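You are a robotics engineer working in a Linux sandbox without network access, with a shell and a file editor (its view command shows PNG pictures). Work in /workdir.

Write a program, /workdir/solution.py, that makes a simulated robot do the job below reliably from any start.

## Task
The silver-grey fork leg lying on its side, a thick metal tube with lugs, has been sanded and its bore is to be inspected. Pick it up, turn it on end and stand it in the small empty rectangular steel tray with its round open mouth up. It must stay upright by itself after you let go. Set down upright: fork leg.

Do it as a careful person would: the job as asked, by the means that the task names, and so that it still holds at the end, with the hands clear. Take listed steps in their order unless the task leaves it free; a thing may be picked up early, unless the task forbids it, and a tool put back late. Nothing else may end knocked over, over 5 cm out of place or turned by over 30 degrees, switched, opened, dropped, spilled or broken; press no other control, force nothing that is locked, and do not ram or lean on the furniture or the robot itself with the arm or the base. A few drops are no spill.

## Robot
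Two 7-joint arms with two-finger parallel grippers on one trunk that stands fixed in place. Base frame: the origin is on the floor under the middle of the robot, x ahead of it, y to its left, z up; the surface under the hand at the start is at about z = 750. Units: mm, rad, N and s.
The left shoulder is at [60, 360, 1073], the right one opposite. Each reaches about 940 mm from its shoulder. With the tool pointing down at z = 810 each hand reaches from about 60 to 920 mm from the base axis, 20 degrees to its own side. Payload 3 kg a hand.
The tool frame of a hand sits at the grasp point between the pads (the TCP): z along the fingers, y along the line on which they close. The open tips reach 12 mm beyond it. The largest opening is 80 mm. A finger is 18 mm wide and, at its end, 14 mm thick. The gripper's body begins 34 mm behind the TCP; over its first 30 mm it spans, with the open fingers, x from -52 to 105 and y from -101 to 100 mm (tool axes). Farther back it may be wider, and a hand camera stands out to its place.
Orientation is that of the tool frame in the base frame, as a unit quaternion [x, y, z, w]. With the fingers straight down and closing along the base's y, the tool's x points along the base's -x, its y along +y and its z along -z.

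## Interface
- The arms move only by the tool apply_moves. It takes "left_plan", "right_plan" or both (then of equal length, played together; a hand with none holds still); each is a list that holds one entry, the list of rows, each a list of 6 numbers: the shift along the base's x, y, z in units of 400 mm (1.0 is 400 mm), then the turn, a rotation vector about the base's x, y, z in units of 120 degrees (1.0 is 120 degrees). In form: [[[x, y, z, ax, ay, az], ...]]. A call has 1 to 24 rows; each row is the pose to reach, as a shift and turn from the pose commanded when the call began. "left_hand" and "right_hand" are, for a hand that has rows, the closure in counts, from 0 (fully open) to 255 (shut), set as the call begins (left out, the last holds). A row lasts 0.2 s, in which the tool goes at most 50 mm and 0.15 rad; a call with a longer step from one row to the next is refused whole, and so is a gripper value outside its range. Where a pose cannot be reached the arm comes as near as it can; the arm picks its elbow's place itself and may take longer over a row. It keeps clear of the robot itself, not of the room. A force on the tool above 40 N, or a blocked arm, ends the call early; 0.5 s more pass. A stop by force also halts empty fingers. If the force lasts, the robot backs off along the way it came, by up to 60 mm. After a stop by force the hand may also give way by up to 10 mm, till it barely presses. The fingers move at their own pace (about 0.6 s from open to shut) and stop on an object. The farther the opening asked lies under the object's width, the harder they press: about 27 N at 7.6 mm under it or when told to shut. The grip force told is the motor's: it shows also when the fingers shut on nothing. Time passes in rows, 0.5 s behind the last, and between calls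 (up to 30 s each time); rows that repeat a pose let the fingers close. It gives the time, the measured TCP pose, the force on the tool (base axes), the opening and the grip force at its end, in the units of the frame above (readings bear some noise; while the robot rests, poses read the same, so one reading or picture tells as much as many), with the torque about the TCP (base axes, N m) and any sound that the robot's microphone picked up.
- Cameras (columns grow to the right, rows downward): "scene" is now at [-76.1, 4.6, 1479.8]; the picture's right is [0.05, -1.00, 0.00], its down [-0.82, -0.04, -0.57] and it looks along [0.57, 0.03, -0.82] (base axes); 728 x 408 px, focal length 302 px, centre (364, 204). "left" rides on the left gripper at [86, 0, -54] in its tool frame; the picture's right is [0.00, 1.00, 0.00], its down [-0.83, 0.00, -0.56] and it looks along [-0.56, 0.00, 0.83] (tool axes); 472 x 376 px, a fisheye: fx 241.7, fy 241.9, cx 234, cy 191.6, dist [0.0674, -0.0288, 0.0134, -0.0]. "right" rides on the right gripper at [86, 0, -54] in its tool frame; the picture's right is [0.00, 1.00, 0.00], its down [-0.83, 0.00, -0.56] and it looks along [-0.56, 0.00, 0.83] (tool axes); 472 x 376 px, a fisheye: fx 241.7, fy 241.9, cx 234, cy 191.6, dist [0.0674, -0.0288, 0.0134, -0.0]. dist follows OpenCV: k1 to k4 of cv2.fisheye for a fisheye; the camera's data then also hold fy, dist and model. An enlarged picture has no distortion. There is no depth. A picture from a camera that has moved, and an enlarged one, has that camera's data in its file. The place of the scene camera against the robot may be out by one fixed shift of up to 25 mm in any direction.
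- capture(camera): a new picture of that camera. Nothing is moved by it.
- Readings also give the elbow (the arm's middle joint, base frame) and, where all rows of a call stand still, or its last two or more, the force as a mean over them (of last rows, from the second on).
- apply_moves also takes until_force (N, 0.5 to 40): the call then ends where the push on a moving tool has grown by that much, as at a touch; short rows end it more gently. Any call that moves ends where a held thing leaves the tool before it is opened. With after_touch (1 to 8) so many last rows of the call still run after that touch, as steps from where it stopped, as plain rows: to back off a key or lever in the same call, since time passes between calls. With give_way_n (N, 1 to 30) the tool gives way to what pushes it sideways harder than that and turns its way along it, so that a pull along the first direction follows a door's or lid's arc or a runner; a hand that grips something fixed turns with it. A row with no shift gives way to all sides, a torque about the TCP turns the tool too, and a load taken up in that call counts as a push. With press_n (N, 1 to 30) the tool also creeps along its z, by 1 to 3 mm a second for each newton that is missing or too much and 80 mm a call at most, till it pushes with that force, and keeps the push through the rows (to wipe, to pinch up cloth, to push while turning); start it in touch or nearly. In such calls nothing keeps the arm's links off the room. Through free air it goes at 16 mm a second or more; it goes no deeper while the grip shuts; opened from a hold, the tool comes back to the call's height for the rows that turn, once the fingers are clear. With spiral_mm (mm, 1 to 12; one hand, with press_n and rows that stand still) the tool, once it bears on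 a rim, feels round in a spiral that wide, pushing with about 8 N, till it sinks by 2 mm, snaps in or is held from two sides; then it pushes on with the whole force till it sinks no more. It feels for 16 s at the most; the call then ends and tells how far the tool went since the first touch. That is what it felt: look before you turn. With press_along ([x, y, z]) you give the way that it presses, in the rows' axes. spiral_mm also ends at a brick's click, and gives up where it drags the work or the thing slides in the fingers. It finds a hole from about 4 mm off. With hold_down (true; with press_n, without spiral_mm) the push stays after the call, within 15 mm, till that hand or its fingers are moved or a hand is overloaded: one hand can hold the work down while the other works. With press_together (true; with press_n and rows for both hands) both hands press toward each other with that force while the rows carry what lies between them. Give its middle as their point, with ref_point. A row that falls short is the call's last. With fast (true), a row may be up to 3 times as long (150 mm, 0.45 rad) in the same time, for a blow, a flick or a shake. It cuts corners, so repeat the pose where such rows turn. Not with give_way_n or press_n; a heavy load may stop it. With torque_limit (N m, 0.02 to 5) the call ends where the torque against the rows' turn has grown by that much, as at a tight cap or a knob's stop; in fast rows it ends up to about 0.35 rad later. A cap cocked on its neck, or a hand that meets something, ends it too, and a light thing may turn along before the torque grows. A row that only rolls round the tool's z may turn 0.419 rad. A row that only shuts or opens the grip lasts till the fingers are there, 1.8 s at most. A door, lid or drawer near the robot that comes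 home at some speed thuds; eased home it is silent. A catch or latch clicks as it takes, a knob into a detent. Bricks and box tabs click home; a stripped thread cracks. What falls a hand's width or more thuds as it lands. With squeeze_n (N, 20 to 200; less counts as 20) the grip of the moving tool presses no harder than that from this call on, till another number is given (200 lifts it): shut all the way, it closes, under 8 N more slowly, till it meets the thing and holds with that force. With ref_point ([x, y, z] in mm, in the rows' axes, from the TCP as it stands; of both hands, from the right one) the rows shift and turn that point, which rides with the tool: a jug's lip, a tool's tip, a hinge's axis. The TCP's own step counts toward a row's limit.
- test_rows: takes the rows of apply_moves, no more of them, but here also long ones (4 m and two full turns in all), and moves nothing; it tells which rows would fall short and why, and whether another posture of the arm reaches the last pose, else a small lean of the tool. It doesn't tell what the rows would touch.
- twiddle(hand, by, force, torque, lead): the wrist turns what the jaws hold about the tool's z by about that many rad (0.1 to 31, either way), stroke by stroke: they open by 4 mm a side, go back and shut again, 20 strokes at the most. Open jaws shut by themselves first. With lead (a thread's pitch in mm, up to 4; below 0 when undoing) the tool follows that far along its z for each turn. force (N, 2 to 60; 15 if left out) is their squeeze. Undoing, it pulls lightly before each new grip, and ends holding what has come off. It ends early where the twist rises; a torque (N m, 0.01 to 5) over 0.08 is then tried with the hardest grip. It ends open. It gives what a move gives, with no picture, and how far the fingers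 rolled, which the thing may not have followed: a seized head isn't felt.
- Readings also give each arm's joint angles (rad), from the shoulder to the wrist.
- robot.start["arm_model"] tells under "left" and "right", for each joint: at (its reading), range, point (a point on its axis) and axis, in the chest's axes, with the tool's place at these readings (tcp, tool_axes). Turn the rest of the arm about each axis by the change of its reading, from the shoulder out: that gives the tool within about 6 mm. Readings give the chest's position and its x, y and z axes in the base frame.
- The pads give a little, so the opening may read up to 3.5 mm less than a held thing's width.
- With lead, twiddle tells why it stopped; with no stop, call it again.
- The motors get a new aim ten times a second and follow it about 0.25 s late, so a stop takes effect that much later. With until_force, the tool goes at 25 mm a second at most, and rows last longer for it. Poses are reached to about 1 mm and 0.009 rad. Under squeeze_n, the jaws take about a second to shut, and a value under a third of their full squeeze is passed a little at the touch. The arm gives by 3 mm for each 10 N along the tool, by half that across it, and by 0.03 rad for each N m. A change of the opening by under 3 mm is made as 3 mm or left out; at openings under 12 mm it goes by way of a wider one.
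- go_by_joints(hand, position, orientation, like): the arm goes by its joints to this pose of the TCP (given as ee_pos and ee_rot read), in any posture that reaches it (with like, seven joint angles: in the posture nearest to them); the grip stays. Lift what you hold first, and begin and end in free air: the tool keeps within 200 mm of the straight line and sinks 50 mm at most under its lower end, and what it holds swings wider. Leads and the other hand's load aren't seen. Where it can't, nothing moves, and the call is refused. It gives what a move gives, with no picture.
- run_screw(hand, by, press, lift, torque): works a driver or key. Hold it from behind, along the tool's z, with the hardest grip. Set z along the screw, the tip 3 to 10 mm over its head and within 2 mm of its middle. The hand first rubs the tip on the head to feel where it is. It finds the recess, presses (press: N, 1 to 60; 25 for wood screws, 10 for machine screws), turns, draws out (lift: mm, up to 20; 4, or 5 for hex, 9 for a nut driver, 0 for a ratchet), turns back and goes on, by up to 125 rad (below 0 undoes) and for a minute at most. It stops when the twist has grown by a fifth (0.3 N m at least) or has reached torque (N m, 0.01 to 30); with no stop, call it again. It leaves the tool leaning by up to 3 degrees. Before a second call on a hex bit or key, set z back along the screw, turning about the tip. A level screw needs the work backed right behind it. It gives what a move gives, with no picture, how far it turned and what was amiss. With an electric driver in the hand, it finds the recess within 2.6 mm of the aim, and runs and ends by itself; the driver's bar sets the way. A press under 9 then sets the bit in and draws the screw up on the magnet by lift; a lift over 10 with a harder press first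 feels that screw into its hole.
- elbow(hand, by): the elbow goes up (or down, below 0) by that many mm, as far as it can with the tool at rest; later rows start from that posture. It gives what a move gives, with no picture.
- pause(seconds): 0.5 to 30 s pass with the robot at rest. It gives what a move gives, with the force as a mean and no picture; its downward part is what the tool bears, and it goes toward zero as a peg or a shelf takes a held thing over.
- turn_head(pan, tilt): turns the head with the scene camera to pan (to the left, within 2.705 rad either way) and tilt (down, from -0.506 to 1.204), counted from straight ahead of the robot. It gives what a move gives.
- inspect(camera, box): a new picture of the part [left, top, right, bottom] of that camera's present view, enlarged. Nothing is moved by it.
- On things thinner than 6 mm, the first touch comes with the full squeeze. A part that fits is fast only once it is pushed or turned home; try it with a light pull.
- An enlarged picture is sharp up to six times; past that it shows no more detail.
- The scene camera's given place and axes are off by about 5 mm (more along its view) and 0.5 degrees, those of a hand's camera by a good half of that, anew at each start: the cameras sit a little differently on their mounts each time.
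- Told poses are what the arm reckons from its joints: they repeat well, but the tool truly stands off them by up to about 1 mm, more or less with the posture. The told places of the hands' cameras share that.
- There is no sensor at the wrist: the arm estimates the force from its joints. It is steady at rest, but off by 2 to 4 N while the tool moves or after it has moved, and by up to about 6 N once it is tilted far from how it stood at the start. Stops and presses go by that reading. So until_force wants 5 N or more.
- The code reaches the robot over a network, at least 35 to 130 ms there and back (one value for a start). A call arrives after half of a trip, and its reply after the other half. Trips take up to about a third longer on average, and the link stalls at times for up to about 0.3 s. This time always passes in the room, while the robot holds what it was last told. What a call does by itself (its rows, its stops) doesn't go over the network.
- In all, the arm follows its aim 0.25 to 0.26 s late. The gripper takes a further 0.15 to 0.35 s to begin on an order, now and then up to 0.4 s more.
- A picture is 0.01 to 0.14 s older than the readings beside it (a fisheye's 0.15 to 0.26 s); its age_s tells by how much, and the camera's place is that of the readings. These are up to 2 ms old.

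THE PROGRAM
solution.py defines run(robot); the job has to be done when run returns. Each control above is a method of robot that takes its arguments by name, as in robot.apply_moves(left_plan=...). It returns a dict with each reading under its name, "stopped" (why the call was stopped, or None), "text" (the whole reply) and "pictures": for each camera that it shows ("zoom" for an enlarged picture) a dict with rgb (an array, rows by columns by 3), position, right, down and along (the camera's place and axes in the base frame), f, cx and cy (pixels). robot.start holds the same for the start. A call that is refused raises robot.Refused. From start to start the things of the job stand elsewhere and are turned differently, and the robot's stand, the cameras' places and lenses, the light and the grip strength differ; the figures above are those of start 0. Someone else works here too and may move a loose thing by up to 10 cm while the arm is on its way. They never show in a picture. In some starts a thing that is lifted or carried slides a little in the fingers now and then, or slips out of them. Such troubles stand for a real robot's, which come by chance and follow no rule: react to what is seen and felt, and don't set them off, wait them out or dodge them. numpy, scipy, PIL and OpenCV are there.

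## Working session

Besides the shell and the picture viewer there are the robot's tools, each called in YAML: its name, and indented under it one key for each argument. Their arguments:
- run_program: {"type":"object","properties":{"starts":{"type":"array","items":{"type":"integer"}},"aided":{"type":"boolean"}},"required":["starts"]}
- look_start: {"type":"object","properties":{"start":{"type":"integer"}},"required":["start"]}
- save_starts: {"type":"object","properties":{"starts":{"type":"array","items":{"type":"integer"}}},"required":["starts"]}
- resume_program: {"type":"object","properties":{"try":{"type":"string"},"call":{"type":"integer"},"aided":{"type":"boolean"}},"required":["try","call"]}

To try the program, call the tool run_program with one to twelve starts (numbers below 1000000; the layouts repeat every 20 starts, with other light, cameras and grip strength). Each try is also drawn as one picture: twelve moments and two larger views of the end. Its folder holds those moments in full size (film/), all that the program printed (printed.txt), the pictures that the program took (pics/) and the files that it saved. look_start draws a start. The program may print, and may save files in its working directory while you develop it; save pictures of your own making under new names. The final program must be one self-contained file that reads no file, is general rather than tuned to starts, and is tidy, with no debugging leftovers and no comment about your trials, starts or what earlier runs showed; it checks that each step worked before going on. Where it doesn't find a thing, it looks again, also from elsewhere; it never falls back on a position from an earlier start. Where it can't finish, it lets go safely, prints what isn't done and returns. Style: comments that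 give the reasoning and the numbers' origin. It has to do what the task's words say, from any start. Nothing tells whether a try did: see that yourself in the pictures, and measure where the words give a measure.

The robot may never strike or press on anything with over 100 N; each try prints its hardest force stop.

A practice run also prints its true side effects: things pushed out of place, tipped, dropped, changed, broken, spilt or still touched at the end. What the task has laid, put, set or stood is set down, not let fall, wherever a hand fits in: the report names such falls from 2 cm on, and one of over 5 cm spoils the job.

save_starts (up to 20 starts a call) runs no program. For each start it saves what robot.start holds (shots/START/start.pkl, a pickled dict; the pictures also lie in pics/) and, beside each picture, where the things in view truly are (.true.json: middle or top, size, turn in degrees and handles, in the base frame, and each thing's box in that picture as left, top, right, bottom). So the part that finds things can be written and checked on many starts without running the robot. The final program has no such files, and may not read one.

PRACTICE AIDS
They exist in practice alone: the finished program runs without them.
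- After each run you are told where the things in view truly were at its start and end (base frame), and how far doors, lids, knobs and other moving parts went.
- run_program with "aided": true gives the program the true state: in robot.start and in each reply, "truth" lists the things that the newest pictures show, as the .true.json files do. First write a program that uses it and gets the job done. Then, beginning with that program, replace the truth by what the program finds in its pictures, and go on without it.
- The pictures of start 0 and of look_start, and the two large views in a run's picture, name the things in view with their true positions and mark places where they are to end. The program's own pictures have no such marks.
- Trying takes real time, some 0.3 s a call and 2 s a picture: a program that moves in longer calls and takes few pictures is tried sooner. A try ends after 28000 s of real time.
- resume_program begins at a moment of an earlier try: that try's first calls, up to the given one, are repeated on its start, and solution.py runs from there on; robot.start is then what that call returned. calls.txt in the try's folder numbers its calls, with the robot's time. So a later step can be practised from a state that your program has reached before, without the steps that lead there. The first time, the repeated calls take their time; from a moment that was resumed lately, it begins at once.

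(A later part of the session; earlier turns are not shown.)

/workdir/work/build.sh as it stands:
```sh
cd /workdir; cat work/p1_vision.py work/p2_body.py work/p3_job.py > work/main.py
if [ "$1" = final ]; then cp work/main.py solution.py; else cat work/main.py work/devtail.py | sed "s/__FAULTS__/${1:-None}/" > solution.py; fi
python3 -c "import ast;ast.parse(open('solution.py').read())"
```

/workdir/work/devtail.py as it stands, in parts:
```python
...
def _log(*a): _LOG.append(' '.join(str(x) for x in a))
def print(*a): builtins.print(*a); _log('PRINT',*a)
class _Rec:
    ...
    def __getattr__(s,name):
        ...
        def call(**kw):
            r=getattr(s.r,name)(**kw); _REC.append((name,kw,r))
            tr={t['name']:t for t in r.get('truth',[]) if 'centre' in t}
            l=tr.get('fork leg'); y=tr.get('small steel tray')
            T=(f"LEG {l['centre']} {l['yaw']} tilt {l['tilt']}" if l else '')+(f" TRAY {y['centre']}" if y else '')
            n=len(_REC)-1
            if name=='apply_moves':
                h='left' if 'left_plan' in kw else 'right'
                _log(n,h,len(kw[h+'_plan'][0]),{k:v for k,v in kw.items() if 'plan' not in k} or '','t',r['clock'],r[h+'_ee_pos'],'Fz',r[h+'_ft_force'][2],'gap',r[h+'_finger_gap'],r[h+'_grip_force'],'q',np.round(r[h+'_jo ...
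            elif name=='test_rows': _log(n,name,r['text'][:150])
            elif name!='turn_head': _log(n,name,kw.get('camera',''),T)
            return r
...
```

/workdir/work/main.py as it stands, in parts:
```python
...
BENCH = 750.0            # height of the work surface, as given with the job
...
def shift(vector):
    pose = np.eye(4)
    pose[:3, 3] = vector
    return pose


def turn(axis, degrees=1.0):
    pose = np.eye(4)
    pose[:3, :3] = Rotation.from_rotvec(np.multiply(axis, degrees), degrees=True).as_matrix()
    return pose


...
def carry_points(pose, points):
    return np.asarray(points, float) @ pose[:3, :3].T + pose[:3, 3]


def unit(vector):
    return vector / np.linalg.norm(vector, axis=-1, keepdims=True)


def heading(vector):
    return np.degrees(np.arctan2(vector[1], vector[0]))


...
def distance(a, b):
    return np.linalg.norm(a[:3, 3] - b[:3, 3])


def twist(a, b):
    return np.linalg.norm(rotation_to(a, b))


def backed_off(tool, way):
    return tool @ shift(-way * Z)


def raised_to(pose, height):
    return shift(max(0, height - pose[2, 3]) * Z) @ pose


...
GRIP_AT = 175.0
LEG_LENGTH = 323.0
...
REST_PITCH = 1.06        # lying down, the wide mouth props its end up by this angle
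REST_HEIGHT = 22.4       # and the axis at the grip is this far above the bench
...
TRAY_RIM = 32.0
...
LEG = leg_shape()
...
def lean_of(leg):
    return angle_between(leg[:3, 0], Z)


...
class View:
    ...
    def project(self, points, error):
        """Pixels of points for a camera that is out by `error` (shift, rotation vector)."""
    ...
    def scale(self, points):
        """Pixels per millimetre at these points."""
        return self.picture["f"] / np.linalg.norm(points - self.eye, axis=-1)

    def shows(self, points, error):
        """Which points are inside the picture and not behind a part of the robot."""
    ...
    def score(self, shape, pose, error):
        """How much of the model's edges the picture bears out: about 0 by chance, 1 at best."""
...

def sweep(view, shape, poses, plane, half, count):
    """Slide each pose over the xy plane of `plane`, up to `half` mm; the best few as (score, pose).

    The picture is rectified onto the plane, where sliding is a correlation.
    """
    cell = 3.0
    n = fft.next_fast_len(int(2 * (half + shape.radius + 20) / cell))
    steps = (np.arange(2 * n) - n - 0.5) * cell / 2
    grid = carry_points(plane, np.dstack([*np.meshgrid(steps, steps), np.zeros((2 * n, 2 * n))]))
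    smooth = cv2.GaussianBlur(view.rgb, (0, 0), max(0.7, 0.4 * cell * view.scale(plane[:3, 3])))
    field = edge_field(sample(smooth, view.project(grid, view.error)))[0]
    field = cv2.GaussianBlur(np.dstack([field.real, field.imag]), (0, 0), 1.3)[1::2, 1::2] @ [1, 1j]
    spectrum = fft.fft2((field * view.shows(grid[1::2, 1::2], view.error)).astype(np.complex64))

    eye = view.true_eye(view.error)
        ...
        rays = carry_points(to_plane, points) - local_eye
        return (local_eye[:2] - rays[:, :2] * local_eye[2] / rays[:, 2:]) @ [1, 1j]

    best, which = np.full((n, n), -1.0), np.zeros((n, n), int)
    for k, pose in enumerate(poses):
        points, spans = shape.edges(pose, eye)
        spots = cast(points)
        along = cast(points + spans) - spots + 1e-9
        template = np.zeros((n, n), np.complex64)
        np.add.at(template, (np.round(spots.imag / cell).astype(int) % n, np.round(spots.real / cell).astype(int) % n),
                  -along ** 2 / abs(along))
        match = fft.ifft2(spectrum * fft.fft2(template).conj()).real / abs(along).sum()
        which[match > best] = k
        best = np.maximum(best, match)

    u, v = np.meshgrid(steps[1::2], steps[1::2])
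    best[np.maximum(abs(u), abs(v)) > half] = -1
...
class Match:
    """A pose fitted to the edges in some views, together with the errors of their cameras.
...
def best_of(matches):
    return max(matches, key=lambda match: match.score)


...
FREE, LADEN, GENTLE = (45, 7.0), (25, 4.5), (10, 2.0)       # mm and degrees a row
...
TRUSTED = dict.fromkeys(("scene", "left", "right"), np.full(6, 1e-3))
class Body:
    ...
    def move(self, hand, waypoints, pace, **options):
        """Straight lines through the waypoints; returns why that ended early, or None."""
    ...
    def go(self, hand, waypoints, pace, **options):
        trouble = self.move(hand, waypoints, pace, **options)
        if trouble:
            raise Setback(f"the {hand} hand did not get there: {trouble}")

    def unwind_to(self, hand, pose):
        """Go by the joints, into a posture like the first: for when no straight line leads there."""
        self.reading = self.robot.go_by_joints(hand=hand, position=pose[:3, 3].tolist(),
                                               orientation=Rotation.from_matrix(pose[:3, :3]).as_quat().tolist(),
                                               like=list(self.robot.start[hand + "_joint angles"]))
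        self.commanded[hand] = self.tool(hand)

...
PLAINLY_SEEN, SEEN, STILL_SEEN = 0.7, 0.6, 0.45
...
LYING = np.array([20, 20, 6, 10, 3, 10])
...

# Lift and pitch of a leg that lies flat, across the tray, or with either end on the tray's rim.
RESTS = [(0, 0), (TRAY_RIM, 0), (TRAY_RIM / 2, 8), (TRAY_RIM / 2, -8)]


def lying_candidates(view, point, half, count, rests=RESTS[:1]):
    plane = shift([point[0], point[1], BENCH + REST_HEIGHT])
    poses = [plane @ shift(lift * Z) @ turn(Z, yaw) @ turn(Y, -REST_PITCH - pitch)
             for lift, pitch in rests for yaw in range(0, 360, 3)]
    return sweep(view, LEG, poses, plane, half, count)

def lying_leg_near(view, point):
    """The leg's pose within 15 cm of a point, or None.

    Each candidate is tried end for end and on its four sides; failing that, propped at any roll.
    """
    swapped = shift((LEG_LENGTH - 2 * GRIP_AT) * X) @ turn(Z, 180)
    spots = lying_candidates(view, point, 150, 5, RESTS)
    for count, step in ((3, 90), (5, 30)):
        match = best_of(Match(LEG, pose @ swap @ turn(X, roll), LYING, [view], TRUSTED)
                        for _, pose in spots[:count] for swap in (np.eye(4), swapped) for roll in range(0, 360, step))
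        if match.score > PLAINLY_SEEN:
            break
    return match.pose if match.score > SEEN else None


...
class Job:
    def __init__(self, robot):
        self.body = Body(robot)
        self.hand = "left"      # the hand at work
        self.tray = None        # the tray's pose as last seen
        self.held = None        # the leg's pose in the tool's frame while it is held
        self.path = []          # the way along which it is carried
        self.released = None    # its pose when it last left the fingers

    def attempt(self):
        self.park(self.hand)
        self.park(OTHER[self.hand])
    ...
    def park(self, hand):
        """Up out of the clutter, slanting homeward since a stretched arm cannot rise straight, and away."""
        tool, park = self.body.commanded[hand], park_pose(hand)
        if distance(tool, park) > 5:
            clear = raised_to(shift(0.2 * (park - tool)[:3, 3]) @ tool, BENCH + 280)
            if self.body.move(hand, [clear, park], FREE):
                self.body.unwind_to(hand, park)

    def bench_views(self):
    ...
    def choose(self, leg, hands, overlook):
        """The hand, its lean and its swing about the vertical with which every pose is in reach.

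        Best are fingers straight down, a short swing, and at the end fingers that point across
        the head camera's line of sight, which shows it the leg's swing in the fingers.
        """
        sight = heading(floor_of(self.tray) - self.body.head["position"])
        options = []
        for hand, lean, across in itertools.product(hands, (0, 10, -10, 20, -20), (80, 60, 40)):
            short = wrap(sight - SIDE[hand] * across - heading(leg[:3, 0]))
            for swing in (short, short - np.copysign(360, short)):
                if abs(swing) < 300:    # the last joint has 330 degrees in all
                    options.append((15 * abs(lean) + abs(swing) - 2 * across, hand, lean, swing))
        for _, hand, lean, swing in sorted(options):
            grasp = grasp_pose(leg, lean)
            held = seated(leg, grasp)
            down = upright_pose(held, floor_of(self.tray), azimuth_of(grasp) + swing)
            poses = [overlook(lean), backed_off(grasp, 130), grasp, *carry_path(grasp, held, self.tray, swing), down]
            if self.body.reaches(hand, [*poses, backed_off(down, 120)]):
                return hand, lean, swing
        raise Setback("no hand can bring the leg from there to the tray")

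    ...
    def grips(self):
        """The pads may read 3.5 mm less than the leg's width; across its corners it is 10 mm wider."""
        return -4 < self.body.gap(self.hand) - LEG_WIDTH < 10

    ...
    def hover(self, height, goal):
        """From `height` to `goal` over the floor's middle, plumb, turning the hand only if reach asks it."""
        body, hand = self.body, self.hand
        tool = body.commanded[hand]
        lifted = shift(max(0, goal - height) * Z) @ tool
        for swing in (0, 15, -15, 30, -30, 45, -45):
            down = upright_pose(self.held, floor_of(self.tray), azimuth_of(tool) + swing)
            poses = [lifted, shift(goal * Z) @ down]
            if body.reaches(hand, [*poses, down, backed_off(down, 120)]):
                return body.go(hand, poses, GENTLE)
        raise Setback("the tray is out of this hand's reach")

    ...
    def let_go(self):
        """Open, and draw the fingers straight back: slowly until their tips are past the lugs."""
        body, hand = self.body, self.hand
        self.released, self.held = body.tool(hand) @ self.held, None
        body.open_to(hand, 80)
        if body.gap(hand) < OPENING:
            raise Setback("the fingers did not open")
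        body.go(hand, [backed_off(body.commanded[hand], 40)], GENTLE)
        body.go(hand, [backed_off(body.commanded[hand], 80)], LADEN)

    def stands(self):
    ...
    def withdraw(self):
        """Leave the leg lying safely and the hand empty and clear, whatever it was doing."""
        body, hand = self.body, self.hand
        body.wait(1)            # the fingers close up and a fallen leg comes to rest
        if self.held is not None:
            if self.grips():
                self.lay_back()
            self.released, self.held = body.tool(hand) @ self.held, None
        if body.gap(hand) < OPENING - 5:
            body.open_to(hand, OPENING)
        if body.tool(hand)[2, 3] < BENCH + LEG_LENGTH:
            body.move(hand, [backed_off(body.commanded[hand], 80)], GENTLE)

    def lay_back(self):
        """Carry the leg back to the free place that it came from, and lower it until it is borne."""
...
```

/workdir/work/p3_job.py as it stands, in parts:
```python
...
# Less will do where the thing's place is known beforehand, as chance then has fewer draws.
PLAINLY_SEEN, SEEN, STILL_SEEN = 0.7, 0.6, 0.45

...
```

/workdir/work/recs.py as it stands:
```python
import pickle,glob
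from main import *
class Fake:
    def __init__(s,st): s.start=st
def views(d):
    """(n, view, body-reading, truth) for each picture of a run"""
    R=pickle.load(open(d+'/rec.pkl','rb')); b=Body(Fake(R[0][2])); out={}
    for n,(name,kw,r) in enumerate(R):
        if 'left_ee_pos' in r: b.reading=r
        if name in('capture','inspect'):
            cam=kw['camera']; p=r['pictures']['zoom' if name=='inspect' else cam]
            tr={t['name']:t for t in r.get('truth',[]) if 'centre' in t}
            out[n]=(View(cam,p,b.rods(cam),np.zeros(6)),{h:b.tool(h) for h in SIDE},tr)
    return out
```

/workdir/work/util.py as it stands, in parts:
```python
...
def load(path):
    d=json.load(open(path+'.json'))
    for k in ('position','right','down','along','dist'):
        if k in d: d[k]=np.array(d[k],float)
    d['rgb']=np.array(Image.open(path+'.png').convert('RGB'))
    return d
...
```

View /workdir/work/a.png

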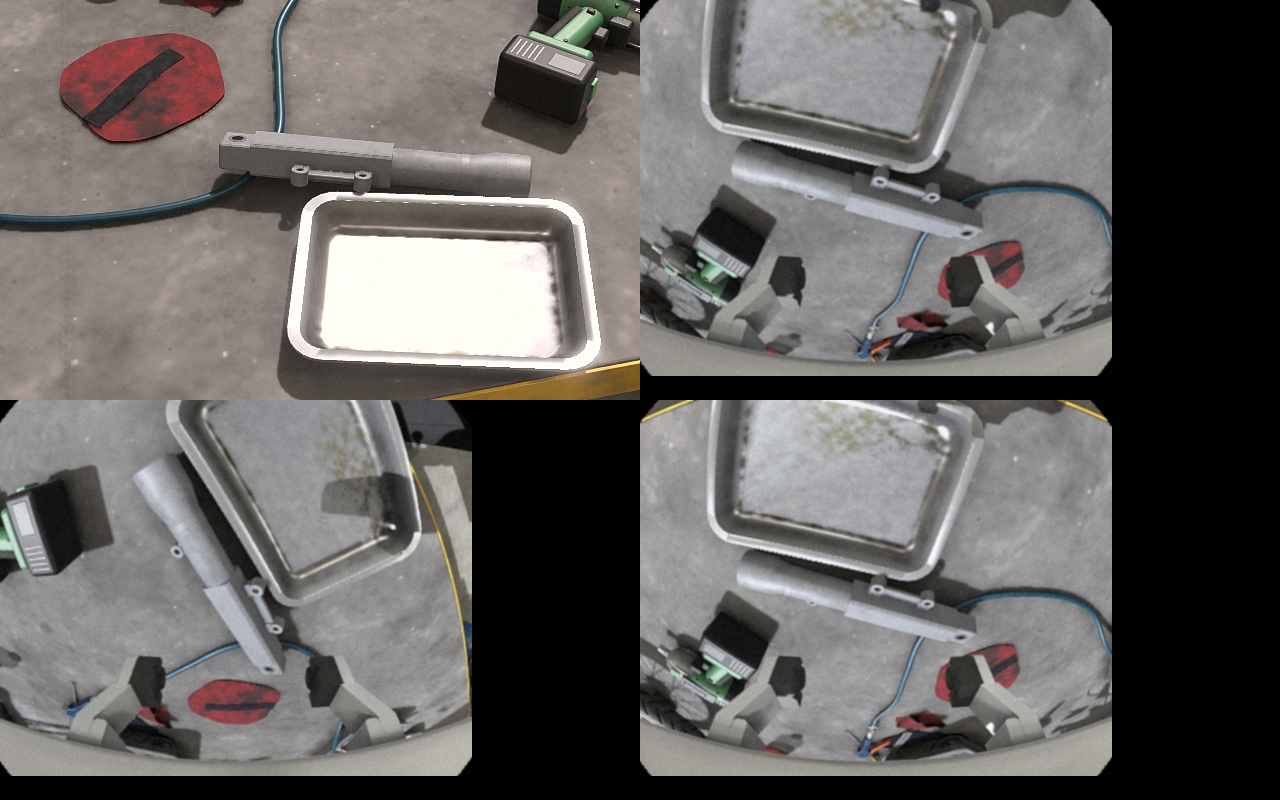

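```bash
cd /workdir/work && cat > t12.py <<'EOF'
# build a set of lying-leg views with reference poses
from recs import *
from multiprocessing import Pool
S=[]
S+=[('f0',v,np.array([653,-136,781.])) for v in pickle.load(open('fall0.pkl','rb'))]
S+=[('f1',v,np.array([651,-187,781.])) for v in pickle.load(open('fall1.pkl','rb'))]
W=views('../runs/010_start6'); k=[k for k in sorted(W) if k>28]
S+=[('in',W[k[2]][0],np.array([755,121,797.])),('in',W[58][0],np.array([755,121,797.]))]
for d,after in [('013_start1003',26),('013_start1002',24),('013_start1001',24),('012_start1000',0),('012_start1005',0),('012_start1006',45),('012_start1011',53)]:
    W=views('../runs/'+d); n=0
    for k in sorted(W):
        v,tools,tr=W[k]
        if k>after and 'fork leg' in tr and tr['fork leg']['centre'][2]<810 and (v.camera=='scene' or tools[v.camera][2,3]>900):
            c=np.array(tr['fork leg']['centre'],float)
            if v.shows(c[None]+[[0,120,0],[0,-120,0]],v.error).all() and n<3: S.append((d[-4:],v,c)); n+=1
def f(i):
    name,v,c=S[i]
    ps=[shift(c)@turn(Z,y)@turn(Y,p)@turn(X,r)@shift(13.5*X) for y in range(0,360,3) for p in (-8,-1,3) for r in (0,-25,25,90)]
    cand=sweep(v,LEG,ps,shift(c),18,2)
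    m=best_of(Match(LEG,q@s@turn(X,r),LYING,[v],TRUSTED) for _,q in cand for s in (np.eye(4),shift(-27*X)@turn(Z,180)) for r in range(0,360,30))
    return m.pose,m.score
with Pool(2) as P: R=P.map(f,range(len(S)))
for (name,v,c),(p,s) in zip(S,R): print(name,v.camera,'%.2f'%s,(carry_points(p,[-13.5,0,0])-c).round(),'hd %.0f lean %.0f roll %.0f'%(heading(p[:3,0]),lean_of(p),heading(p[2,2:0:-1])))
pickle.dump([(n,v,p,s) for (n,v,c),(p,s) in zip(S,R)],open('lying.pkl','wb'))
EOF
OMP_NUM_THREADS=1 python3 t12.py
```

```text
f0 scene 0.77 [ -2. -12. -12.] hd -100 lean 91 roll -20
f0 left 0.67 [-2. -0. -1.] hd -99 lean 92 roll -21
f0 left 0.66 [-1. -3. -4.] hd -99 lean 92 roll -20
f1 scene 0.79 [ 5. -4. -7.] hd -108 lean 92 roll -20
f1 right 0.74 [ 1. -3. -3.] hd -108 lean 92 roll -20
f1 right 0.73 [-1. -2. -1.] hd -108 lean 92 roll -20
f1 right 0.73 [ 2. -2. -3.] hd -108 lean 92 roll -20
in scene 0.58 [ -1.   0. -12.] hd -126 lean 83 roll 124
in left 0.56 [ 2. -3.  2.] hd -122 lean 88 roll 126
1003 scene 0.85 [ -6. -10. -12.] hd -96 lean 91 roll 1
1003 scene 0.83 [ -2. -12. -10.] hd -96 lean 91 roll 1
1003 scene 0.87 [ -2. -12.  -9.] hd -96 lean 91 roll 1
1002 scene 0.81 [-3. -7. -5.] hd -99 lean 88 roll -8
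1002 scene 0.77 [-4. -9. -5.] hd -99 lean 88 roll -8
1002 scene 0.83 [-5. -8. -5.] hd -100 lean 88 roll -8
1001 scene 0.80 [ 2.  0. -4.] hd -106 lean 87 roll 0
1001 scene 0.85 [ 0. -0. -2.] hd -106 lean 87 roll 0
1001 left 0.79 [-4. -2.  1.] hd -106 lean 87 roll -1
1000 scene 0.74 [ 2. -4. -3.] hd -103 lean 89 roll 0
1000 scene 0.84 [ 4. -3. -5.] hd -103 lean 89 roll 0
1000 left 0.80 [ 3. -2. -3.] hd -103 lean 89 roll -0
1005 scene 0.68 [-14.  -1. -10.] hd -103 lean 91 roll 7
1005 scene 0.49 [ -3.  -1. -17.] hd -104 lean 92 roll 138
1005 left 0.80 [-0. -1. -3.] hd -103 lean 89 roll -1
1006 scene 0.83 [-8. -1. -3.] hd -114 lean 89 roll -1
1006 scene 0.80 [-10.  -2.  -5.] hd -114 lean 89 roll -1
1006 scene 0.84 [-11.  -2.  -4.] hd -115 lean 89 roll -1
1011 scene 0.81 [  1.  -4. -10.] hd -96 lean 90 roll -0
1011 scene 0.78 [-1. -3. -9.] hd -97 lean 90 roll -0
1011 scene 0.83 [-3. -3. -8.] hd -97 lean 89 roll -0
```

```bash
cd /workdir/work && cat > t13.py <<'EOF'
import main,pickle,inspect,sys,time
from main import *
from multiprocessing import Pool
S=[s for s in pickle.load(open('lying.pkl','rb')) if s[3]>0.55]
S=S[:9]+S[9::3]
src=inspect.getsource(main.sweep)
src=src.replace("def sweep(view, shape, poses, plane, half, count):","def sweep2(view, shape, poses, plane, half, count, W, cell):").replace("    cell = 3.0\n","")
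src=src.replace("        template = np.zeros","        along = along * (1 + (W-1) * (abs(unit(spans) @ pose[:3,0]) < 0.9))\n        template = np.zeros")
exec(src)
V={'base':(1,3.0,(0,)),'w3':(3,3.0,(0,)),'w6':(6,3.0,(0,)),'w3c2':(3,2.0,(0,)),'roll':(1,3.0,(0,-22,22)),'w3roll':(3,3.0,(0,-22,22))}
def f(i):
    name,v,p,s=S[i]; out=f'{name:5}{v.camera:6}'
    plane=shift([p[0,3]+25,p[1,3]-30,BENCH+REST_HEIGHT])
    for k,(W,cell,rolls) in V.items():
        poses=[plane@shift(l*Z)@turn(Z,y)@turn(Y,-REST_PITCH-q)@turn(X,r) for l,q in RESTS for y in range(0,360,3) for r in rolls]
        c=sweep2(v,LEG,poses,plane,150,12,W,cell)
        def px(q): return v.project(carry_points(q,[[-175,0,0],[148,0,0]]),v.error)/v.scale(p[:3,3])
        ok=[min(np.linalg.norm(px(q)-px(p),axis=1).max(),np.linalg.norm(px(q)[::-1]-px(p),axis=1).max())<16 for _,q in c]
        r=ok.index(True) if any(ok) else -1
        other=max([sc for (sc,_),o in zip(c,ok) if not o])
        out+=f' | {r:2} {c[r][0] if r>=0 else 0:.2f}/{other:.2f}'
    return out
print(' '*12,list(V))
with Pool(2) as P:
    for r in P.imap(f,range(len(S))): print(r,flush=True)
EOF
OMP_NUM_THREADS=1 timeout 570 python3 t13.py
```

```text
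             ['base', 'w3', 'w6', 'w3c2', 'roll', 'w3roll']
f0   scene  | -1 0.00/0.38 |  7 0.20/0.24 | -1 0.00/0.28 | -1 0.00/0.23 |  0 0.42/0.41 |  0 0.32/0.26
f0   left   |  3 0.33/0.36 |  3 0.21/0.23 | -1 0.00/0.23 |  0 0.24/0.23 |  0 0.43/0.41 |  0 0.32/0.26
f0   left   |  0 0.40/0.34 |  0 0.29/0.22 |  2 0.22/0.26 |  0 0.30/0.23 |  0 0.49/0.38 |  0 0.37/0.29
f1   scene  |  3 0.37/0.41 |  2 0.23/0.24 | -1 0.00/0.27 | -1 0.00/0.24 |  0 0.46/0.42 |  0 0.36/0.27
f1   right  |  3 0.34/0.38 |  8 0.20/0.24 | -1 0.00/0.25 |  3 0.23/0.23 |  0 0.46/0.42 |  0 0.33/0.28
f1   right  |  5 0.40/0.43 |  2 0.25/0.25 | -1 0.00/0.24 |  0 0.25/0.24 |  3 0.43/0.44 |  0 0.29/0.28
f1   right  |  4 0.34/0.37 |  7 0.20/0.23 | -1 0.00/0.25 |  1 0.22/0.23 |  0 0.46/0.42 |  0 0.32/0.28
in   scene  | -1 0.00/0.26 |  9 0.21/0.25 | -1 0.00/0.32 |  4 0.23/0.25 |  0 0.32/0.30 |  0 0.28/0.27
in   left   |  2 0.26/0.26 | -1 0.00/0.30 | -1 0.00/0.32 | -1 0.00/0.31 |  2 0.29/0.30 |  2 0.27/0.31
1003 scene  |  0 0.50/0.38 |  0 0.42/0.26 |  0 0.37/0.27 |  0 0.47/0.26 |  0 0.50/0.41 |  0 0.42/0.28
1002 scene  |  0 0.48/0.35 |  0 0.40/0.23 |  0 0.36/0.25 |  0 0.45/0.21 |  0 0.48/0.35 |  0 0.40/0.28
1001 scene  |  0 0.49/0.34 |  0 0.45/0.27 |  0 0.43/0.27 |  0 0.49/0.28 |  0 0.49/0.34 |  0 0.45/0.27
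1000 scene  |  0 0.50/0.39 |  0 0.46/0.31 |  0 0.44/0.28 |  0 0.52/0.32 |  0 0.50/0.39 |  0 0.46/0.31
1005 scene  |  0 0.43/0.34 |  0 0.37/0.24 |  0 0.34/0.27 |  0 0.38/0.26 |  0 0.43/0.37 |  0 0.37/0.28
1006 scene  |  0 0.53/0.29 |  0 0.48/0.23 |  0 0.45/0.26 |  0 0.52/0.25 |  0 0.53/0.33 |  0 0.48/0.26
1011 scene  |  0 0.45/0.35 |  0 0.42/0.28 |  0 0.40/0.27 |  0 0.46/0.29 |  0 0.45/0.35 |  0 0.42/0.28
```

```bash
cd /workdir/work && for d in 013_start1009 013_start1003 013_start1010 012_start1004 012_start1011; do echo $d; grep -E "\[3[23][0-9.]+, -?6[78][0-9.]+, 12" ../runs/$d/log.txt | sed -E 's/ t [0-9.]+ \[[^]]*\].* q/ q/; s/LEG.*//' | head -9; done; grep -A3 "unwound" ../runs/013_start1010/log.txt | cut -c1-300; python3 -c "
import pickle
s=pickle.load(open('../shots/0/start.pkl','rb')); print(s['arm_model']['left']['range'])"
```

```text
013_start1009
1 left 12  q [-0.1, -0.5, -0.6, 2.1, -0.3, 1.5, -0.6] ez 1379.9  
2 right 14  q [-0.3, -0.5, -0.4, 2.1, -0.2, 1.5, -0.7] ez 1386.1  
23 left 17  q [0.2, -0.7, -0.8, 2.1, -0.4, 1.6, -0.5] ez 1357.0  
44 left 18  q [0.5, -0.9, -0.9, 2.1, -0.6, 1.7, -0.3] ez 1315.1  
79 left 18  q [0.6, -1.0, -0.9, 2.0, -0.8, 1.8, -0.2] ez 1277.9  
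106 left 15  q [1.5, 0.6, -2.5, 2.1, 0.3, 1.5, -1.2] ez 1375.8  
127 left 17  q [1.5, 0.6, -2.6, 2.1, 0.3, 1.5, -1.2] ez 1378.2  
013_start1003
1 left 14  q [-0.1, -0.5, -0.6, 2.1, -0.3, 1.5, -0.6] ez 1379.0  
2 right 12  q [-0.3, -0.5, -0.4, 2.1, -0.2, 1.5, -0.7] ez 1385.9  
26 left 23  q [0.7, -1.1, -0.9, 2.0, -0.8, 1.9, -0.1] ez 1263.9  
67 right 18  q [-1.4, -0.5, 0.4, 2.1, 0.2, 1.5, -1.1] ez 1386.2  
97 right 18  q [-2.6, 1.0, 2.3, 2.1, -0.7, 1.8, -0.2] ez 1292.0  
127 right 18  q [-2.6, 1.0, 2.3, 2.0, -0.7, 1.8, -0.2] ez 1293.1  
157 right 18  q [-2.6, 1.0, 2.3, 2.0, -0.7, 1.8, -0.2] ez 1293.1  
187 right 18  q [-2.6, 1.0, 2.3, 2.0, -0.7, 1.8, -0.2] ez 1293.1  
217 right 18  q [-2.6, 1.0, 2.3, 2.1, -0.7, 1.8, -0.2] ez 1297.1  
013_start1010
1 left 13  q [-0.2, -0.5, -0.5, 2.1, -0.3, 1.5, -0.6] ez 1379.8  
2 right 14  q [-0.1, -0.5, -0.6, 2.1, -0.3, 1.5, -0.6] ez 1379.0  
left_ee_pos: [329.6, 680.8, 1230.0]
right_ee_pos: [331.5, -679.3, 1230.2]
012_start1004
1 left 16  q [-0.2, -0.5, -0.5, 2.1, -0.2, 1.5, -0.6] ez 1383.1  
2 right 13  q [-0.2, -0.5, -0.5, 2.1, -0.2, 1.5, -0.7] ez 1385.0  
23 left 20  q [0.0, -0.6, -0.7, 2.1, -0.4, 1.5, -0.5] ez 1370.0  
44 left 20  q [0.3, -0.7, -0.8, 2.1, -0.5, 1.6, -0.4] ez 1344.9  
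012_start1011
1 left 13  q [-0.2, -0.5, -0.5, 2.1, -0.2, 1.5, -0.6] ez 1383.9  
2 right 15  q [0.0, -0.6, -0.6, 2.1, -0.3, 1.5, -0.5] ez 1372.0  
26 left 18  q [-0.2, -0.5, -0.5, 2.1, -0.2, 1.5, -0.6] ez 1382.9  
53 left 18  q [-0.2, -0.5, -0.5, 2.1, -0.3, 1.5, -0.6] ez 1380.8  
unwound clock: 51.8
left_ee_pos: [329.6, 680.8, 1230.0]
left_ee_rot: [-0.002, 1.0, 0.0, 0.001]
left_ft_force: [-0.2, 0.3, -2.4]
[[-2.86234, 2.86234], [-1.72788, 1.72788], [-2.86234, 2.86234], [0.10472, 3.03687], [-2.86234, 2.86234], [-0.57596, 3.12414], [-3.64774, 2.07694]]
```

```bash
cd /workdir/work && python3 - <<'EOF'
def rep(a,b):
    global s
    assert s.count(a)==1,a
    s=s.replace(a,b)
s=open('p3_job.py').read()
rep('''# Lift and pitch of a leg that lies flat, across the tray, or with either end on the tray's rim.
RESTS = [(0, 0), (TRAY_RIM, 0), (TRAY_RIM / 2, 8), (TRAY_RIM / 2, -8)]


def lying_candidates(view, point, half, count, rests=RESTS[:1]):
    plane = shift([point[0], point[1], BENCH + REST_HEIGHT])
    poses = [plane @ shift(lift * Z) @ turn(Z, yaw) @ turn(Y, -REST_PITCH - pitch)
             for lift, pitch in rests for yaw in range(0, 360, 3)]
''','''# Lift, pitch and roll of the lying leg.  After a fall it may also lie across the tray or with
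# an end on its rim, either side up, and tipped over onto a lug.
FLAT = [(0, 0, 0)]
FALLEN = [(lift, pitch, roll) for lift, pitch in ((0, 0), (TRAY_RIM, 0), (TRAY_RIM / 2, 8), (TRAY_RIM / 2, -8))
          for roll in (0, 22, -22, 180, 130, -130)]


def lying_candidates(view, point, half, count, rests=FLAT):
    plane = shift([point[0], point[1], BENCH + REST_HEIGHT])
    poses = [plane @ shift(lift * Z) @ turn(Z, yaw) @ turn(Y, -REST_PITCH - pitch) @ turn(X, roll)
             for lift, pitch, roll in rests for yaw in range(0, 360, 3)]
''')
rep('''    """The leg's pose within 15 cm of a point, or None.

    Each candidate is tried end for end and on its four sides; failing that, propped at any roll.
    """
    swapped = shift((LEG_LENGTH - 2 * GRIP_AT) * X) @ turn(Z, 180)
    spots = lying_candidates(view, point, 150, 5, RESTS)
    for count, step in ((3, 90), (5, 30)):
        match = best_of(Match(LEG, pose @ swap @ turn(X, roll), LYING, [view], TRUSTED)
                        for _, pose in spots[:count] for swap in (np.eye(4), swapped) for roll in range(0, 360, step))
        if match.score > PLAINLY_SEEN:
            break
''','''    """The leg's pose within 15 cm of a point, or None; tried end for end and on all four sides."""
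    swapped = shift((LEG_LENGTH - 2 * GRIP_AT) * X) @ turn(Z, 180)
    for rests in (FLAT, FALLEN):
        match = best_of(Match(LEG, pose @ swap @ turn(X, roll), LYING, [view], TRUSTED)
                        for _, pose in lying_candidates(view, point, 150, 5, rests)
                        for swap in (np.eye(4), swapped) for roll in (0, 90, 180, 270))
        if match.score > PLAINLY_SEEN:
            break
''')
rep('''            clear = raised_to(shift(0.2 * (park - tool)[:3, 3]) @ tool, BENCH + 280)
            if self.body.move(hand, [clear, park], FREE):
                self.body.unwind_to(hand, park)
''','''            self.body.go(hand, [raised_to(shift(0.2 * (park - tool)[:3, 3]) @ tool, BENCH + 280)], FREE)
            self.body.unwind_to(hand, park)
''')
rep('''        self.released = None    # its pose when it last left the fingers
''','''        self.released = None    # its pose when it last left the fingers
        self.approach = None    # the hand, and the angle across the head camera's sight, to stand it with
        self.abandoned = []     # the approaches that ended with the leg laid back
''')
rep('''                    options.append((15 * abs(lean) + abs(swing) - 2 * across, hand, lean, swing))
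        for _, hand, lean, swing in sorted(options):
''','''                    cost = 15 * abs(lean) + abs(swing) - 2 * across + 100 * self.abandoned.count((hand, across))
                    options.append((cost, hand, lean, swing, across))
        for _, hand, lean, swing, across in sorted(options):
''')
rep('''                return hand, lean, swing
''','''                self.approach = hand, across
                return hand, lean, swing
''')
rep('''        the head camera's line of sight, which shows it the leg's swing in the fingers.
''','''        the head camera's line of sight, which shows it the leg's swing in the fingers.  An
        approach that has had to be abandoned gives way to the next best.
''')
rep('''            if self.grips():
                self.lay_back()
''','''            if self.grips():
                self.abandoned.append(self.approach)
                self.lay_back()
''')
rep('''[*poses, down, backed_off(down, 120)]):
                return body.go''','''[*poses, down, backed_off(down, 70)]):
                return body.go''')
rep('''        body.go(hand, [backed_off(body.commanded[hand], 40)], GENTLE)
        body.go(hand, [backed_off(body.commanded[hand], 80)], LADEN)
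''','''        body.go(hand, [backed_off(body.commanded[hand], 60)], GENTLE)
        body.move(hand, [backed_off(body.commanded[hand], 60)], LADEN)
''')
open('p3_job.py','w').write(s)
s=open('p2_body.py').read()
rep('''"""Go by the joints, into a posture like the first: for when no straight line leads there."""''','''"""Go by the joints into a posture like the first; over many straight lines the posture drifts."""''')
open('p2_body.py','w').write(s)
s=open('devtail.py').read()
rep("            elif name=='test_rows'","            elif name=='go_by_joints': _log(n,name,kw['hand'],'t',r['clock'],np.round(r[kw['hand']+'_joint angles'],1).tolist(),r['stopped'] or '')\n            elif name=='test_rows'")
open('devtail.py','w').write(s)
EOF
sh build.sh && cat > t14.py <<'EOF'
import pickle,time
from main import *
from multiprocessing import Pool
S=[s for s in pickle.load(open('lying.pkl','rb'))]
def f(i):
    name,v,p,s=S[i]; t=time.time(); q=lying_leg_near(v,p[:3,3]+[25,-30,0])
    return f'{name} {v.camera} ref {s:.2f} '+('None' if q is None else f'{v.score(LEG,q,v.error):.2f} d {distance(p,q):.0f} tw {twist(p,q):.0f}')+f' {time.time()-t:.0f}s'
with Pool(2) as P: print(' | '.join(P.map(f,range(len(S)),1)))
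EOF
OMP_NUM_THREADS=1 python3 t14.py; sh build.sh "{(595,19):('place',135,0),(525,-104):('place',130,8),(456,-54):('place',140,-5),(534,-186):('layback',),(532,-312):('drop',4),(490,-219):('drop',4)}"
```

```text
f0 scene ref 0.77 0.77 d 0 tw 0 14s | f0 left ref 0.67 0.67 d 0 tw 0 13s | f0 left ref 0.66 0.66 d 3 tw 1 15s | f1 scene ref 0.79 0.78 d 1 tw 0 15s | f1 right ref 0.74 0.74 d 0 tw 0 15s | f1 right ref 0.73 None 15s | f1 right ref 0.73 0.73 d 0 tw 0 15s | in scene ref 0.58 0.74 d 1 tw 174 16s | in left ref 0.56 0.61 d 182 tw 161 14s | 1003 scene ref 0.85 0.85 d 1 tw 0 3s | 1003 scene ref 0.83 0.83 d 1 tw 0 3s | 1003 scene ref 0.87 0.87 d 1 tw 0 3s | 1002 scene ref 0.81 0.81 d 1 tw 0 3s | 1002 scene ref 0.77 0.77 d 1 tw 0 3s | 1002 scene ref 0.83 0.83 d 0 tw 0 3s | 1001 scene ref 0.80 0.80 d 1 tw 0 3s | 1001 scene ref 0.85 0.85 d 3 tw 1 3s | 1001 left ref 0.79 0.79 d 0 tw 0 3s | 1000 scene ref 0.74 0.74 d 0 tw 0 3s | 1000 scene ref 0.84 0.84 d 1 tw 0 3s | 1000 left ref 0.80 0.80 d 0 tw 0 3s | 1005 scene ref 0.68 0.75 d 2 tw 8 4s | 1005 scene ref 0.49 0.85 d 9 tw 139 4s | 1005 left ref 0.80 0.80 d 0 tw 0 3s | 1006 scene ref 0.83 0.83 d 0 tw 0 3s | 1006 scene ref 0.80 0.80 d 0 tw 0 4s | 1006 scene ref 0.84 0.84 d 0 tw 0 3s | 1011 scene ref 0.81 0.81 d 2 tw 1 4s | 1011 scene ref 0.78 0.78 d 1 tw 0 4s | 1011 scene ref 0.83 0.83 d 0 tw 0 4s
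```

```bash
cd /workdir/work && sed -i 's/PLAINLY_SEEN, SEEN, STILL_SEEN = 0.7, 0.6, 0.45/PLAINLY_SEEN, SEEN, STILL_SEEN = 0.7, 0.63, 0.45/' p3_job.py && sh build.sh "{(595,19):('place',135,0),(525,-104):('place',130,8),(456,-54):('place',140,-5),(534,-186):('layback',),(532,-312):('drop',4),(490,-219):('drop',4)}"
```

```text
(no output)
```

run_program:
  starts: [1011,1010,1002,1009,1003,1000]
  aided: true

```text
start 1011: the program ran to its end; ended at 110 s after 67 calls; force stops 0; side effects: none; picture: runs/014_start1011/film.png
truly, at the start (base frame, mm): fork leg middle [825.0, 146.0, 772.0], turned -103.0 degrees; small steel tray top [595.0, 19.0, 754.0], turned -9.0 degrees; small steel tray middle [595.0, 19.0, 766.0], turned -9.0 degrees; 14 mm socket middle [772.0, 419.0, 769.0], turned -90.0 degrees; red screwdriver middle [727.0, 480.0, 770.0], turned -32.0 degrees; club hammer middle [862.0, 557.0, 789.0], turned -163.0 degrees; blue pliers middle [823.0, 492.0, 764.0], turned 16.0 degrees; blue pliers handle middle [800.0, 507.0, 763.0], turned to 0.0 degrees (shut 0.0, open 30.0); ratchet handle middle [779.0, 572.0, 804.0], turned -165.0 degrees; T-handle socket wrench middle [838.0, 477.0, 765.0], turned -149.0 degrees
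truly, at the end (base frame, mm): fork leg middle [596.0, 21.0, 916.0], turned -79.0 degrees; small steel tray top [595.0, 19.0, 754.0], turned -9.0 degrees; small steel tray middle [595.0, 19.0, 766.0], turned -9.0 degrees; 14 mm socket middle [772.0, 419.0, 769.0], turned -90.0 degrees; emery cloth strip middle [914.0, 55.0, 757.0], its own corners [[848.0, 98.0, 757.0], [956.0, -8.0, 756.0], [977.0, 9.0, 757.0], [869.0, 116.0, 757.0]], 100% lying open; round red rag middle [921.0, 44.0, 753.0], its own corners [[827.0, 88.0, 753.0], [879.0, -47.0, 753.0], [1011.0, 2.0, 753.0], [965.0, 137.0, 753.0]], 100% lying open
truly, parts that move: blue pliers handle turns from 0 (shut) to 30 (open) degrees: 0 at the start, 0 to 0 on the way, 0 at the end
FAULT ('place', 135, 0)
Setback: the left hand did not get there: stopped in row 8 (left hand): the held thing left the tool; the commanded pose is now the measured one
The fork leg stands upright in the tray, mouth up.

start 1010: the program ran to its end; ended at 586 s after 152 calls; force stops 0; side effects: none; picture: runs/014_start1010/film.png
truly, at the start (base frame, mm): fork leg middle [775.0, 146.0, 772.0], turned -103.0 degrees; small steel tray top [525.0, -104.0, 754.0], turned -28.0 degrees; small steel tray middle [525.0, -104.0, 766.0], turned -28.0 degrees; wrench battery middle [742.0, -410.0, 784.0], turned -133.0 degrees
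truly, at the end (base frame, mm): fork leg middle [654.0, -153.0, 783.0], turned 152.0 degrees; small steel tray top [525.0, -104.0, 754.0], turned -28.0 degrees; small steel tray middle [525.0, -104.0, 766.0], turned -28.0 degrees; wrench battery middle [742.0, -410.0, 784.0], turned -133.0 degrees; wrench battery release key middle [713.0, -456.0, 783.0], turned to -0.0 degrees (shut 0.0, open 12.0); round red rag middle [871.0, 44.0, 753.0], its own corners [[777.0, 88.0, 753.0], [829.0, -47.0, 753.0], [961.0, 2.0, 753.0], [915.0, 137.0, 753.0]], 100% lying open; emery cloth strip middle [864.0, 55.0, 757.0], its own corners [[798.0, 98.0, 757.0], [906.0, -9.0, 756.0], [927.0, 9.0, 757.0], [819.0, 116.0, 757.0]], 100% lying open; wrench trigger middle [805.0, -502.0, 783.0], slid to -0.0 (shut 0.0, open 7.0); wrench direction switch middle [833.0, -497.0, 783.0], slid to 0.0 (shut 0.0, open 3.0); impact wrench middle [813.0, -500.0, 783.0], turned -133.0 degrees; crumpled red rag middle [1041.0, -62.0, 759.0], its own corners [[991.0, -54.0, 755.0], [1026.0, -122.0, 751.0], [1012.0, -91.0, 753.0], [1048.0, 8.0, 769.0]], 50% lying open
truly, parts that move: blue pliers handle turns from 0 (shut) to 30 (open) degrees: 0 at the start, 0 to 0 on the way, 0 at the end; wrench trigger slides from 0 (shut) to 7 (open) mm: -0 at the start, -0 to -0 on the way, -0 at the end; wrench battery release key turns from 0 (shut) to 12 (open) degrees: -0 at the start, -0 to -0 on the way, -0 at the end; wrench direction switch slides from 0 (shut) to 3 (open) mm: 0 at the start, 0 to 0 on the way, 0 at the end
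FAULT ('place', 130, 8)
Setback: dev place
Setback: the leg is no longer where it was seen
Setback: the leg is no longer where it was seen
Setback: the leg is no longer where it was seen
Setback: the hand camera does not show the leg
Setback: the leg is no longer where it was seen
Setback: the leg is no longer where it was seen
Setback: the fingers did not get round the leg: stopped in row 5 (left hand): the force on the tool changed by as much as was asked; the commanded pose now lies on the row's line, as far along as the tool got
Not done: the fork leg has not been stood upright in the tray.

start 1002: the program ran to its end; ended at 426 s after 141 calls; force stops 0; side effects: none; picture: runs/014_start1002/film.png
truly, at the start (base frame, mm): fork leg middle [775.0, 196.0, 772.0], turned -103.0 degrees; small steel tray top [456.0, -54.0, 754.0], turned 1.0 degrees; small steel tray middle [456.0, -54.0, 766.0], turned 1.0 degrees; wrench battery middle [742.0, -360.0, 784.0], turned -133.0 degrees; red screwdriver middle [677.0, 530.0, 770.0], turned -32.0 degrees; 14 mm socket middle [723.0, 468.0, 769.0], turned -90.0 degrees
truly, at the end (base frame, mm): fork leg middle [454.0, -55.0, 916.0], turned -86.0 degrees; small steel tray top [455.0, -54.0, 754.0], turned 1.0 degrees; small steel tray middle [455.0, -54.0, 766.0], turned 1.0 degrees
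truly, parts that move: blue pliers handle turns from 0 (shut) to 30 (open) degrees: 0 at the start, 0 to 0 on the way, 0 at the end; wrench trigger slides from 0 (shut) to 7 (open) mm: -0 at the start, -0 to -0 on the way, -0 at the end; wrench battery release key turns from 0 (shut) to 12 (open) degrees: -0 at the start, -0 to -0 on the way, -0 at the end; wrench direction switch slides from 0 (shut) to 3 (open) mm: 0 at the start, 0 to 0 on the way, 0 at the end
FAULT ('place', 140, -5)
Setback: dev place
Setback: the leg is no longer where it was seen
Setback: the leg is no longer where it was seen
Setback: the leg is no longer where it was seen
Setback: the fingers did not get round the leg: stopped in row 4 (right hand): the force on the tool changed by as much as was asked; the commanded pose now lies on the row's line, as far along as the tool got
The fork leg stands upright in the tray, mouth up.

start 1009: the program ran to its end; ended at 270 s after 143 calls; force stops 0; side effects: none; picture: runs/014_start1009/film.png
truly, at the start (base frame, mm): fork leg middle [725.0, 146.0, 772.0], turned -103.0 degrees; small steel tray top [534.0, -186.0, 754.0], turned -89.0 degrees; small steel tray middle [534.0, -186.0, 766.0], turned -89.0 degrees; wrench battery middle [692.0, -409.0, 784.0], turned -133.0 degrees; wrench trigger middle [755.0, -502.0, 783.0], slid to -0.0 (shut 0.0, open 7.0); impact wrench middle [763.0, -500.0, 783.0], turned -133.0 degrees; 14 mm socket middle [672.0, 419.0, 769.0], turned -90.0 degrees; red screwdriver middle [627.0, 480.0, 770.0], turned -32.0 degrees; round red rag middle [821.0, 44.0, 753.0], its own corners [[727.0, 88.0, 753.0], [779.0, -47.0, 753.0], [911.0, 2.0, 753.0], [865.0, 137.0, 753.0]],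 100% lying open; emery cloth strip middle [814.0, 55.0, 757.0], its own corners [[748.0, 98.0, 757.0], [856.0, -8.0, 756.0], [877.0, 9.0, 757.0], [769.0, 116.0, 757.0]], 100% lying open; wrench anvil middle [734.0, -614.0, 781.0], turned to 0.0 degrees (shut 0.0, open 360.0)
truly, at the end (base frame, mm): fork leg middle [532.0, -187.0, 916.0], turned -77.0 degrees; small steel tray top [534.0, -186.0, 754.0], turned -89.0 degrees; small steel tray middle [534.0, -186.0, 766.0], turned -89.0 degrees; emery cloth strip middle [814.0, 55.0, 757.0], its own corners [[748.0, 98.0, 757.0], [856.0, -8.0, 756.0], [877.0, 9.0, 757.0], [769.0, 116.0, 757.0]], 100% lying open; round red rag middle [821.0, 44.0, 753.0], its own corners [[727.0, 88.0, 753.0], [779.0, -47.0, 753.0], [911.0, 2.0, 753.0], [865.0, 137.0, 753.0]], 100% lying open; wrench battery middle [692.0, -409.0, 784.0], turned -133.0 degrees; wrench battery release key middle [663.0, -456.0, 783.0], turned to -0.0 degrees (shut 0.0, open 12.0)
truly, parts that move: wrench trigger slides from 0 (shut) to 7 (open) mm: -0 at the start, -0 to -0 on the way, -0 at the end; wrench anvil turns from 0 (shut) to 360 (open) degrees: 0 at the start, 0 to 0 on the way, 0 at the end; blue pliers handle turns from 0 (shut) to 30 (open) degrees: 0 at the start, 0 to 0 on the way, -0 at the end; wrench battery release key turns from 0 (shut) to 12 (open) degrees: -0 at the start, -0 to -0 on the way, -0 at the end
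FAULT ('layback',)
Setback: dev layback
Setback: the left hand did not get there: stopped in row 6 (left hand): the held thing left the tool; the commanded pose is now the measured one
Setback: the left hand did not get there: stopped in row 5 (left hand): the held thing left the tool; the commanded pose is now the measured one
Setback: the left hand did not get there: stopped in row 5 (left hand): the held thing left the tool; the commanded pose is now the measured one
The fork leg stands upright in the tray, mouth up.

start 1003: the program ran to its end; ended at 123 s after 71 calls; force stops 0; side effects: none; picture: runs/014_start1003/film.png
truly, at the start (base frame, mm): fork leg middle [775.0, 146.0, 772.0], turned -103.0 degrees; small steel tray top [532.0, -312.0, 754.0], turned -10.0 degrees; small steel tray middle [532.0, -312.0, 766.0], turned -10.0 degrees; wrench battery release key middle [713.0, -456.0, 783.0], turned to -0.0 degrees (shut 0.0, open 12.0); wrench battery middle [742.0, -409.0, 784.0], turned -133.0 degrees; wrench trigger middle [805.0, -502.0, 783.0], slid to -0.0 (shut 0.0, open 7.0); impact wrench middle [813.0, -500.0, 783.0], turned -133.0 degrees; 14 mm socket middle [722.0, 419.0, 769.0], turned -90.0 degrees; wrench anvil middle [784.0, -614.0, 781.0], turned to 0.0 degrees (shut 0.0, open 360.0); emery cloth strip middle [864.0, 55.0, 757.0], its own corners [[798.0, 98.0, 757.0], [906.0, -8.0, 756.0], [927.0, 9.0, 757.0], [819.0, 116.0, 757.0]], 100% lying open; round red rag middle [871.0, 44.0, 753.0], its own corners [[777.0, 88.0, 753.0], [829.0, -47.0, 753.0], [961.0, 2.0, 753.0], [915.0, 137.0, 753.0]], 100% lying open; red screwdriver middle [677.0, 480.0, 770.0], turned -32.0 degrees
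truly, at the end (base frame, mm): fork leg middle [532.0, -309.0, 916.0], turned -126.0 degrees; small steel tray top [533.0, -309.0, 754.0], turned -10.0 degrees; small steel tray middle [533.0, -309.0, 766.0], turned -10.0 degrees; wrench battery release key middle [713.0, -456.0, 783.0], turned to -0.0 degrees (shut 0.0, open 12.0); wrench battery middle [742.0, -409.0, 784.0], turned -133.0 degrees; wrench trigger middle [805.0, -502.0, 783.0], slid to -0.0 (shut 0.0, open 7.0); wrench direction switch middle [833.0, -497.0, 783.0], slid to 0.0 (shut 0.0, open 3.0); green cloth middle [587.0, -755.0, 762.0], its own corners [[496.0, -780.0, 751.0], [574.0, -832.0, 751.0], [641.0, -722.0, 751.0], [483.0, -725.0, 751.0]], 46% lying open; wrench anvil middle [784.0, -614.0, 781.0], turned to 0.0 degrees (shut 0.0, open 360.0); impact wrench middle [813.0, -500.0, 783.0], turned -133.0 degrees
truly, parts that move: wrench battery release key turns from 0 (shut) to 12 (open) degrees: -0 at the start, -0 to -0 on the way, -0 at the end; wrench trigger slides from 0 (shut) to 7 (open) mm: -0 at the start, -0 to -0 on the way, -0 at the end; wrench anvil turns from 0 (shut) to 360 (open) degrees: 0 at the start, 0 to 0 on the way, 0 at the end; blue pliers handle turns from 0 (shut) to 30 (open) degrees: 0 at the start, 0 to 0 on the way, 0 at the end; wrench direction switch slides from 0 (shut) to 3 (open) mm: 0 at the start, 0 to 0 on the way, 0 at the end
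FAULT ('drop', 4)
Setback: dev drop
The fork leg stands upright in the tray, mouth up.

start 1000: the program ran to its end; ended at 110 s after 63 calls; force stops 0; side effects: none; picture: runs/014_start1000/film.png
truly, at the start (base frame, mm): fork leg middle [775.0, 146.0, 772.0], turned -103.0 degrees; small steel tray top [490.0, -219.0, 754.0], turned -15.0 degrees; small steel tray middle [490.0, -219.0, 766.0], turned -15.0 degrees; 14 mm socket middle [722.0, 419.0, 769.0], turned -90.0 degrees; wrench battery middle [742.0, -409.0, 784.0], turned -133.0 degrees; red screwdriver middle [677.0, 480.0, 770.0], turned -32.0 degrees; emery cloth strip middle [864.0, 55.0, 757.0], its own corners [[798.0, 98.0, 757.0], [906.0, -8.0, 756.0], [927.0, 9.0, 757.0], [819.0, 116.0, 757.0]], 100% lying open; round red rag middle [871.0, 44.0, 753.0], its own corners [[777.0, 88.0, 753.0], [829.0, -47.0, 753.0], [961.0, 2.0, 753.0], [915.0, 137.0, 753.0]], 100% lying open; blue pliers middle [773.0, 492.0, 764.0], turned 16.0 degrees; club hammer middle [812.0, 557.0, 789.0], turned -163.0 degrees; blue pliers handle middle [750.0, 507.0, 763.0], turned to 0.0 degrees (shut 0.0, open 30.0); T-handle socket wrench middle [788.0, 477.0, 765.0], turned -149.0 degrees
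truly, at the end (base frame, mm): fork leg middle [489.0, -217.0, 916.0], turned -101.0 degrees; small steel tray top [490.0, -219.0, 754.0], turned -15.0 degrees; small steel tray middle [490.0, -219.0, 766.0], turned -15.0 degrees; wrench battery middle [742.0, -409.0, 784.0], turned -133.0 degrees; emery cloth strip middle [864.0, 55.0, 757.0], its own corners [[798.0, 98.0, 757.0], [906.0, -8.0, 756.0], [927.0, 9.0, 757.0], [819.0, 116.0, 757.0]], 100% lying open; round red rag middle [871.0, 44.0, 753.0], its own corners [[777.0, 88.0, 753.0], [829.0, -47.0, 753.0], [961.0, 2.0, 753.0], [915.0, 137.0, 753.0]], 100% lying open; wrench battery release key middle [713.0, -456.0, 783.0], turned to -0.0 degrees (shut 0.0, open 12.0)
truly, parts that move: blue pliers handle turns from 0 (shut) to 30 (open) degrees: 0 at the start, 0 to 0 on the way, 0 at the end; wrench battery release key turns from 0 (shut) to 12 (open) degrees: -0 at the start, -0 to -0 on the way, -0 at the end; wrench trigger slides from 0 (shut) to 7 (open) mm: -0 at the start, -0 to -0 on the way, -0 at the end
FAULT ('drop', 4)
Setback: the left hand did not get there: stopped in row 5 (left hand): the held thing left the tool; the commanded pose is now the measured one
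The fork leg stands upright in the tray, mouth up.
```

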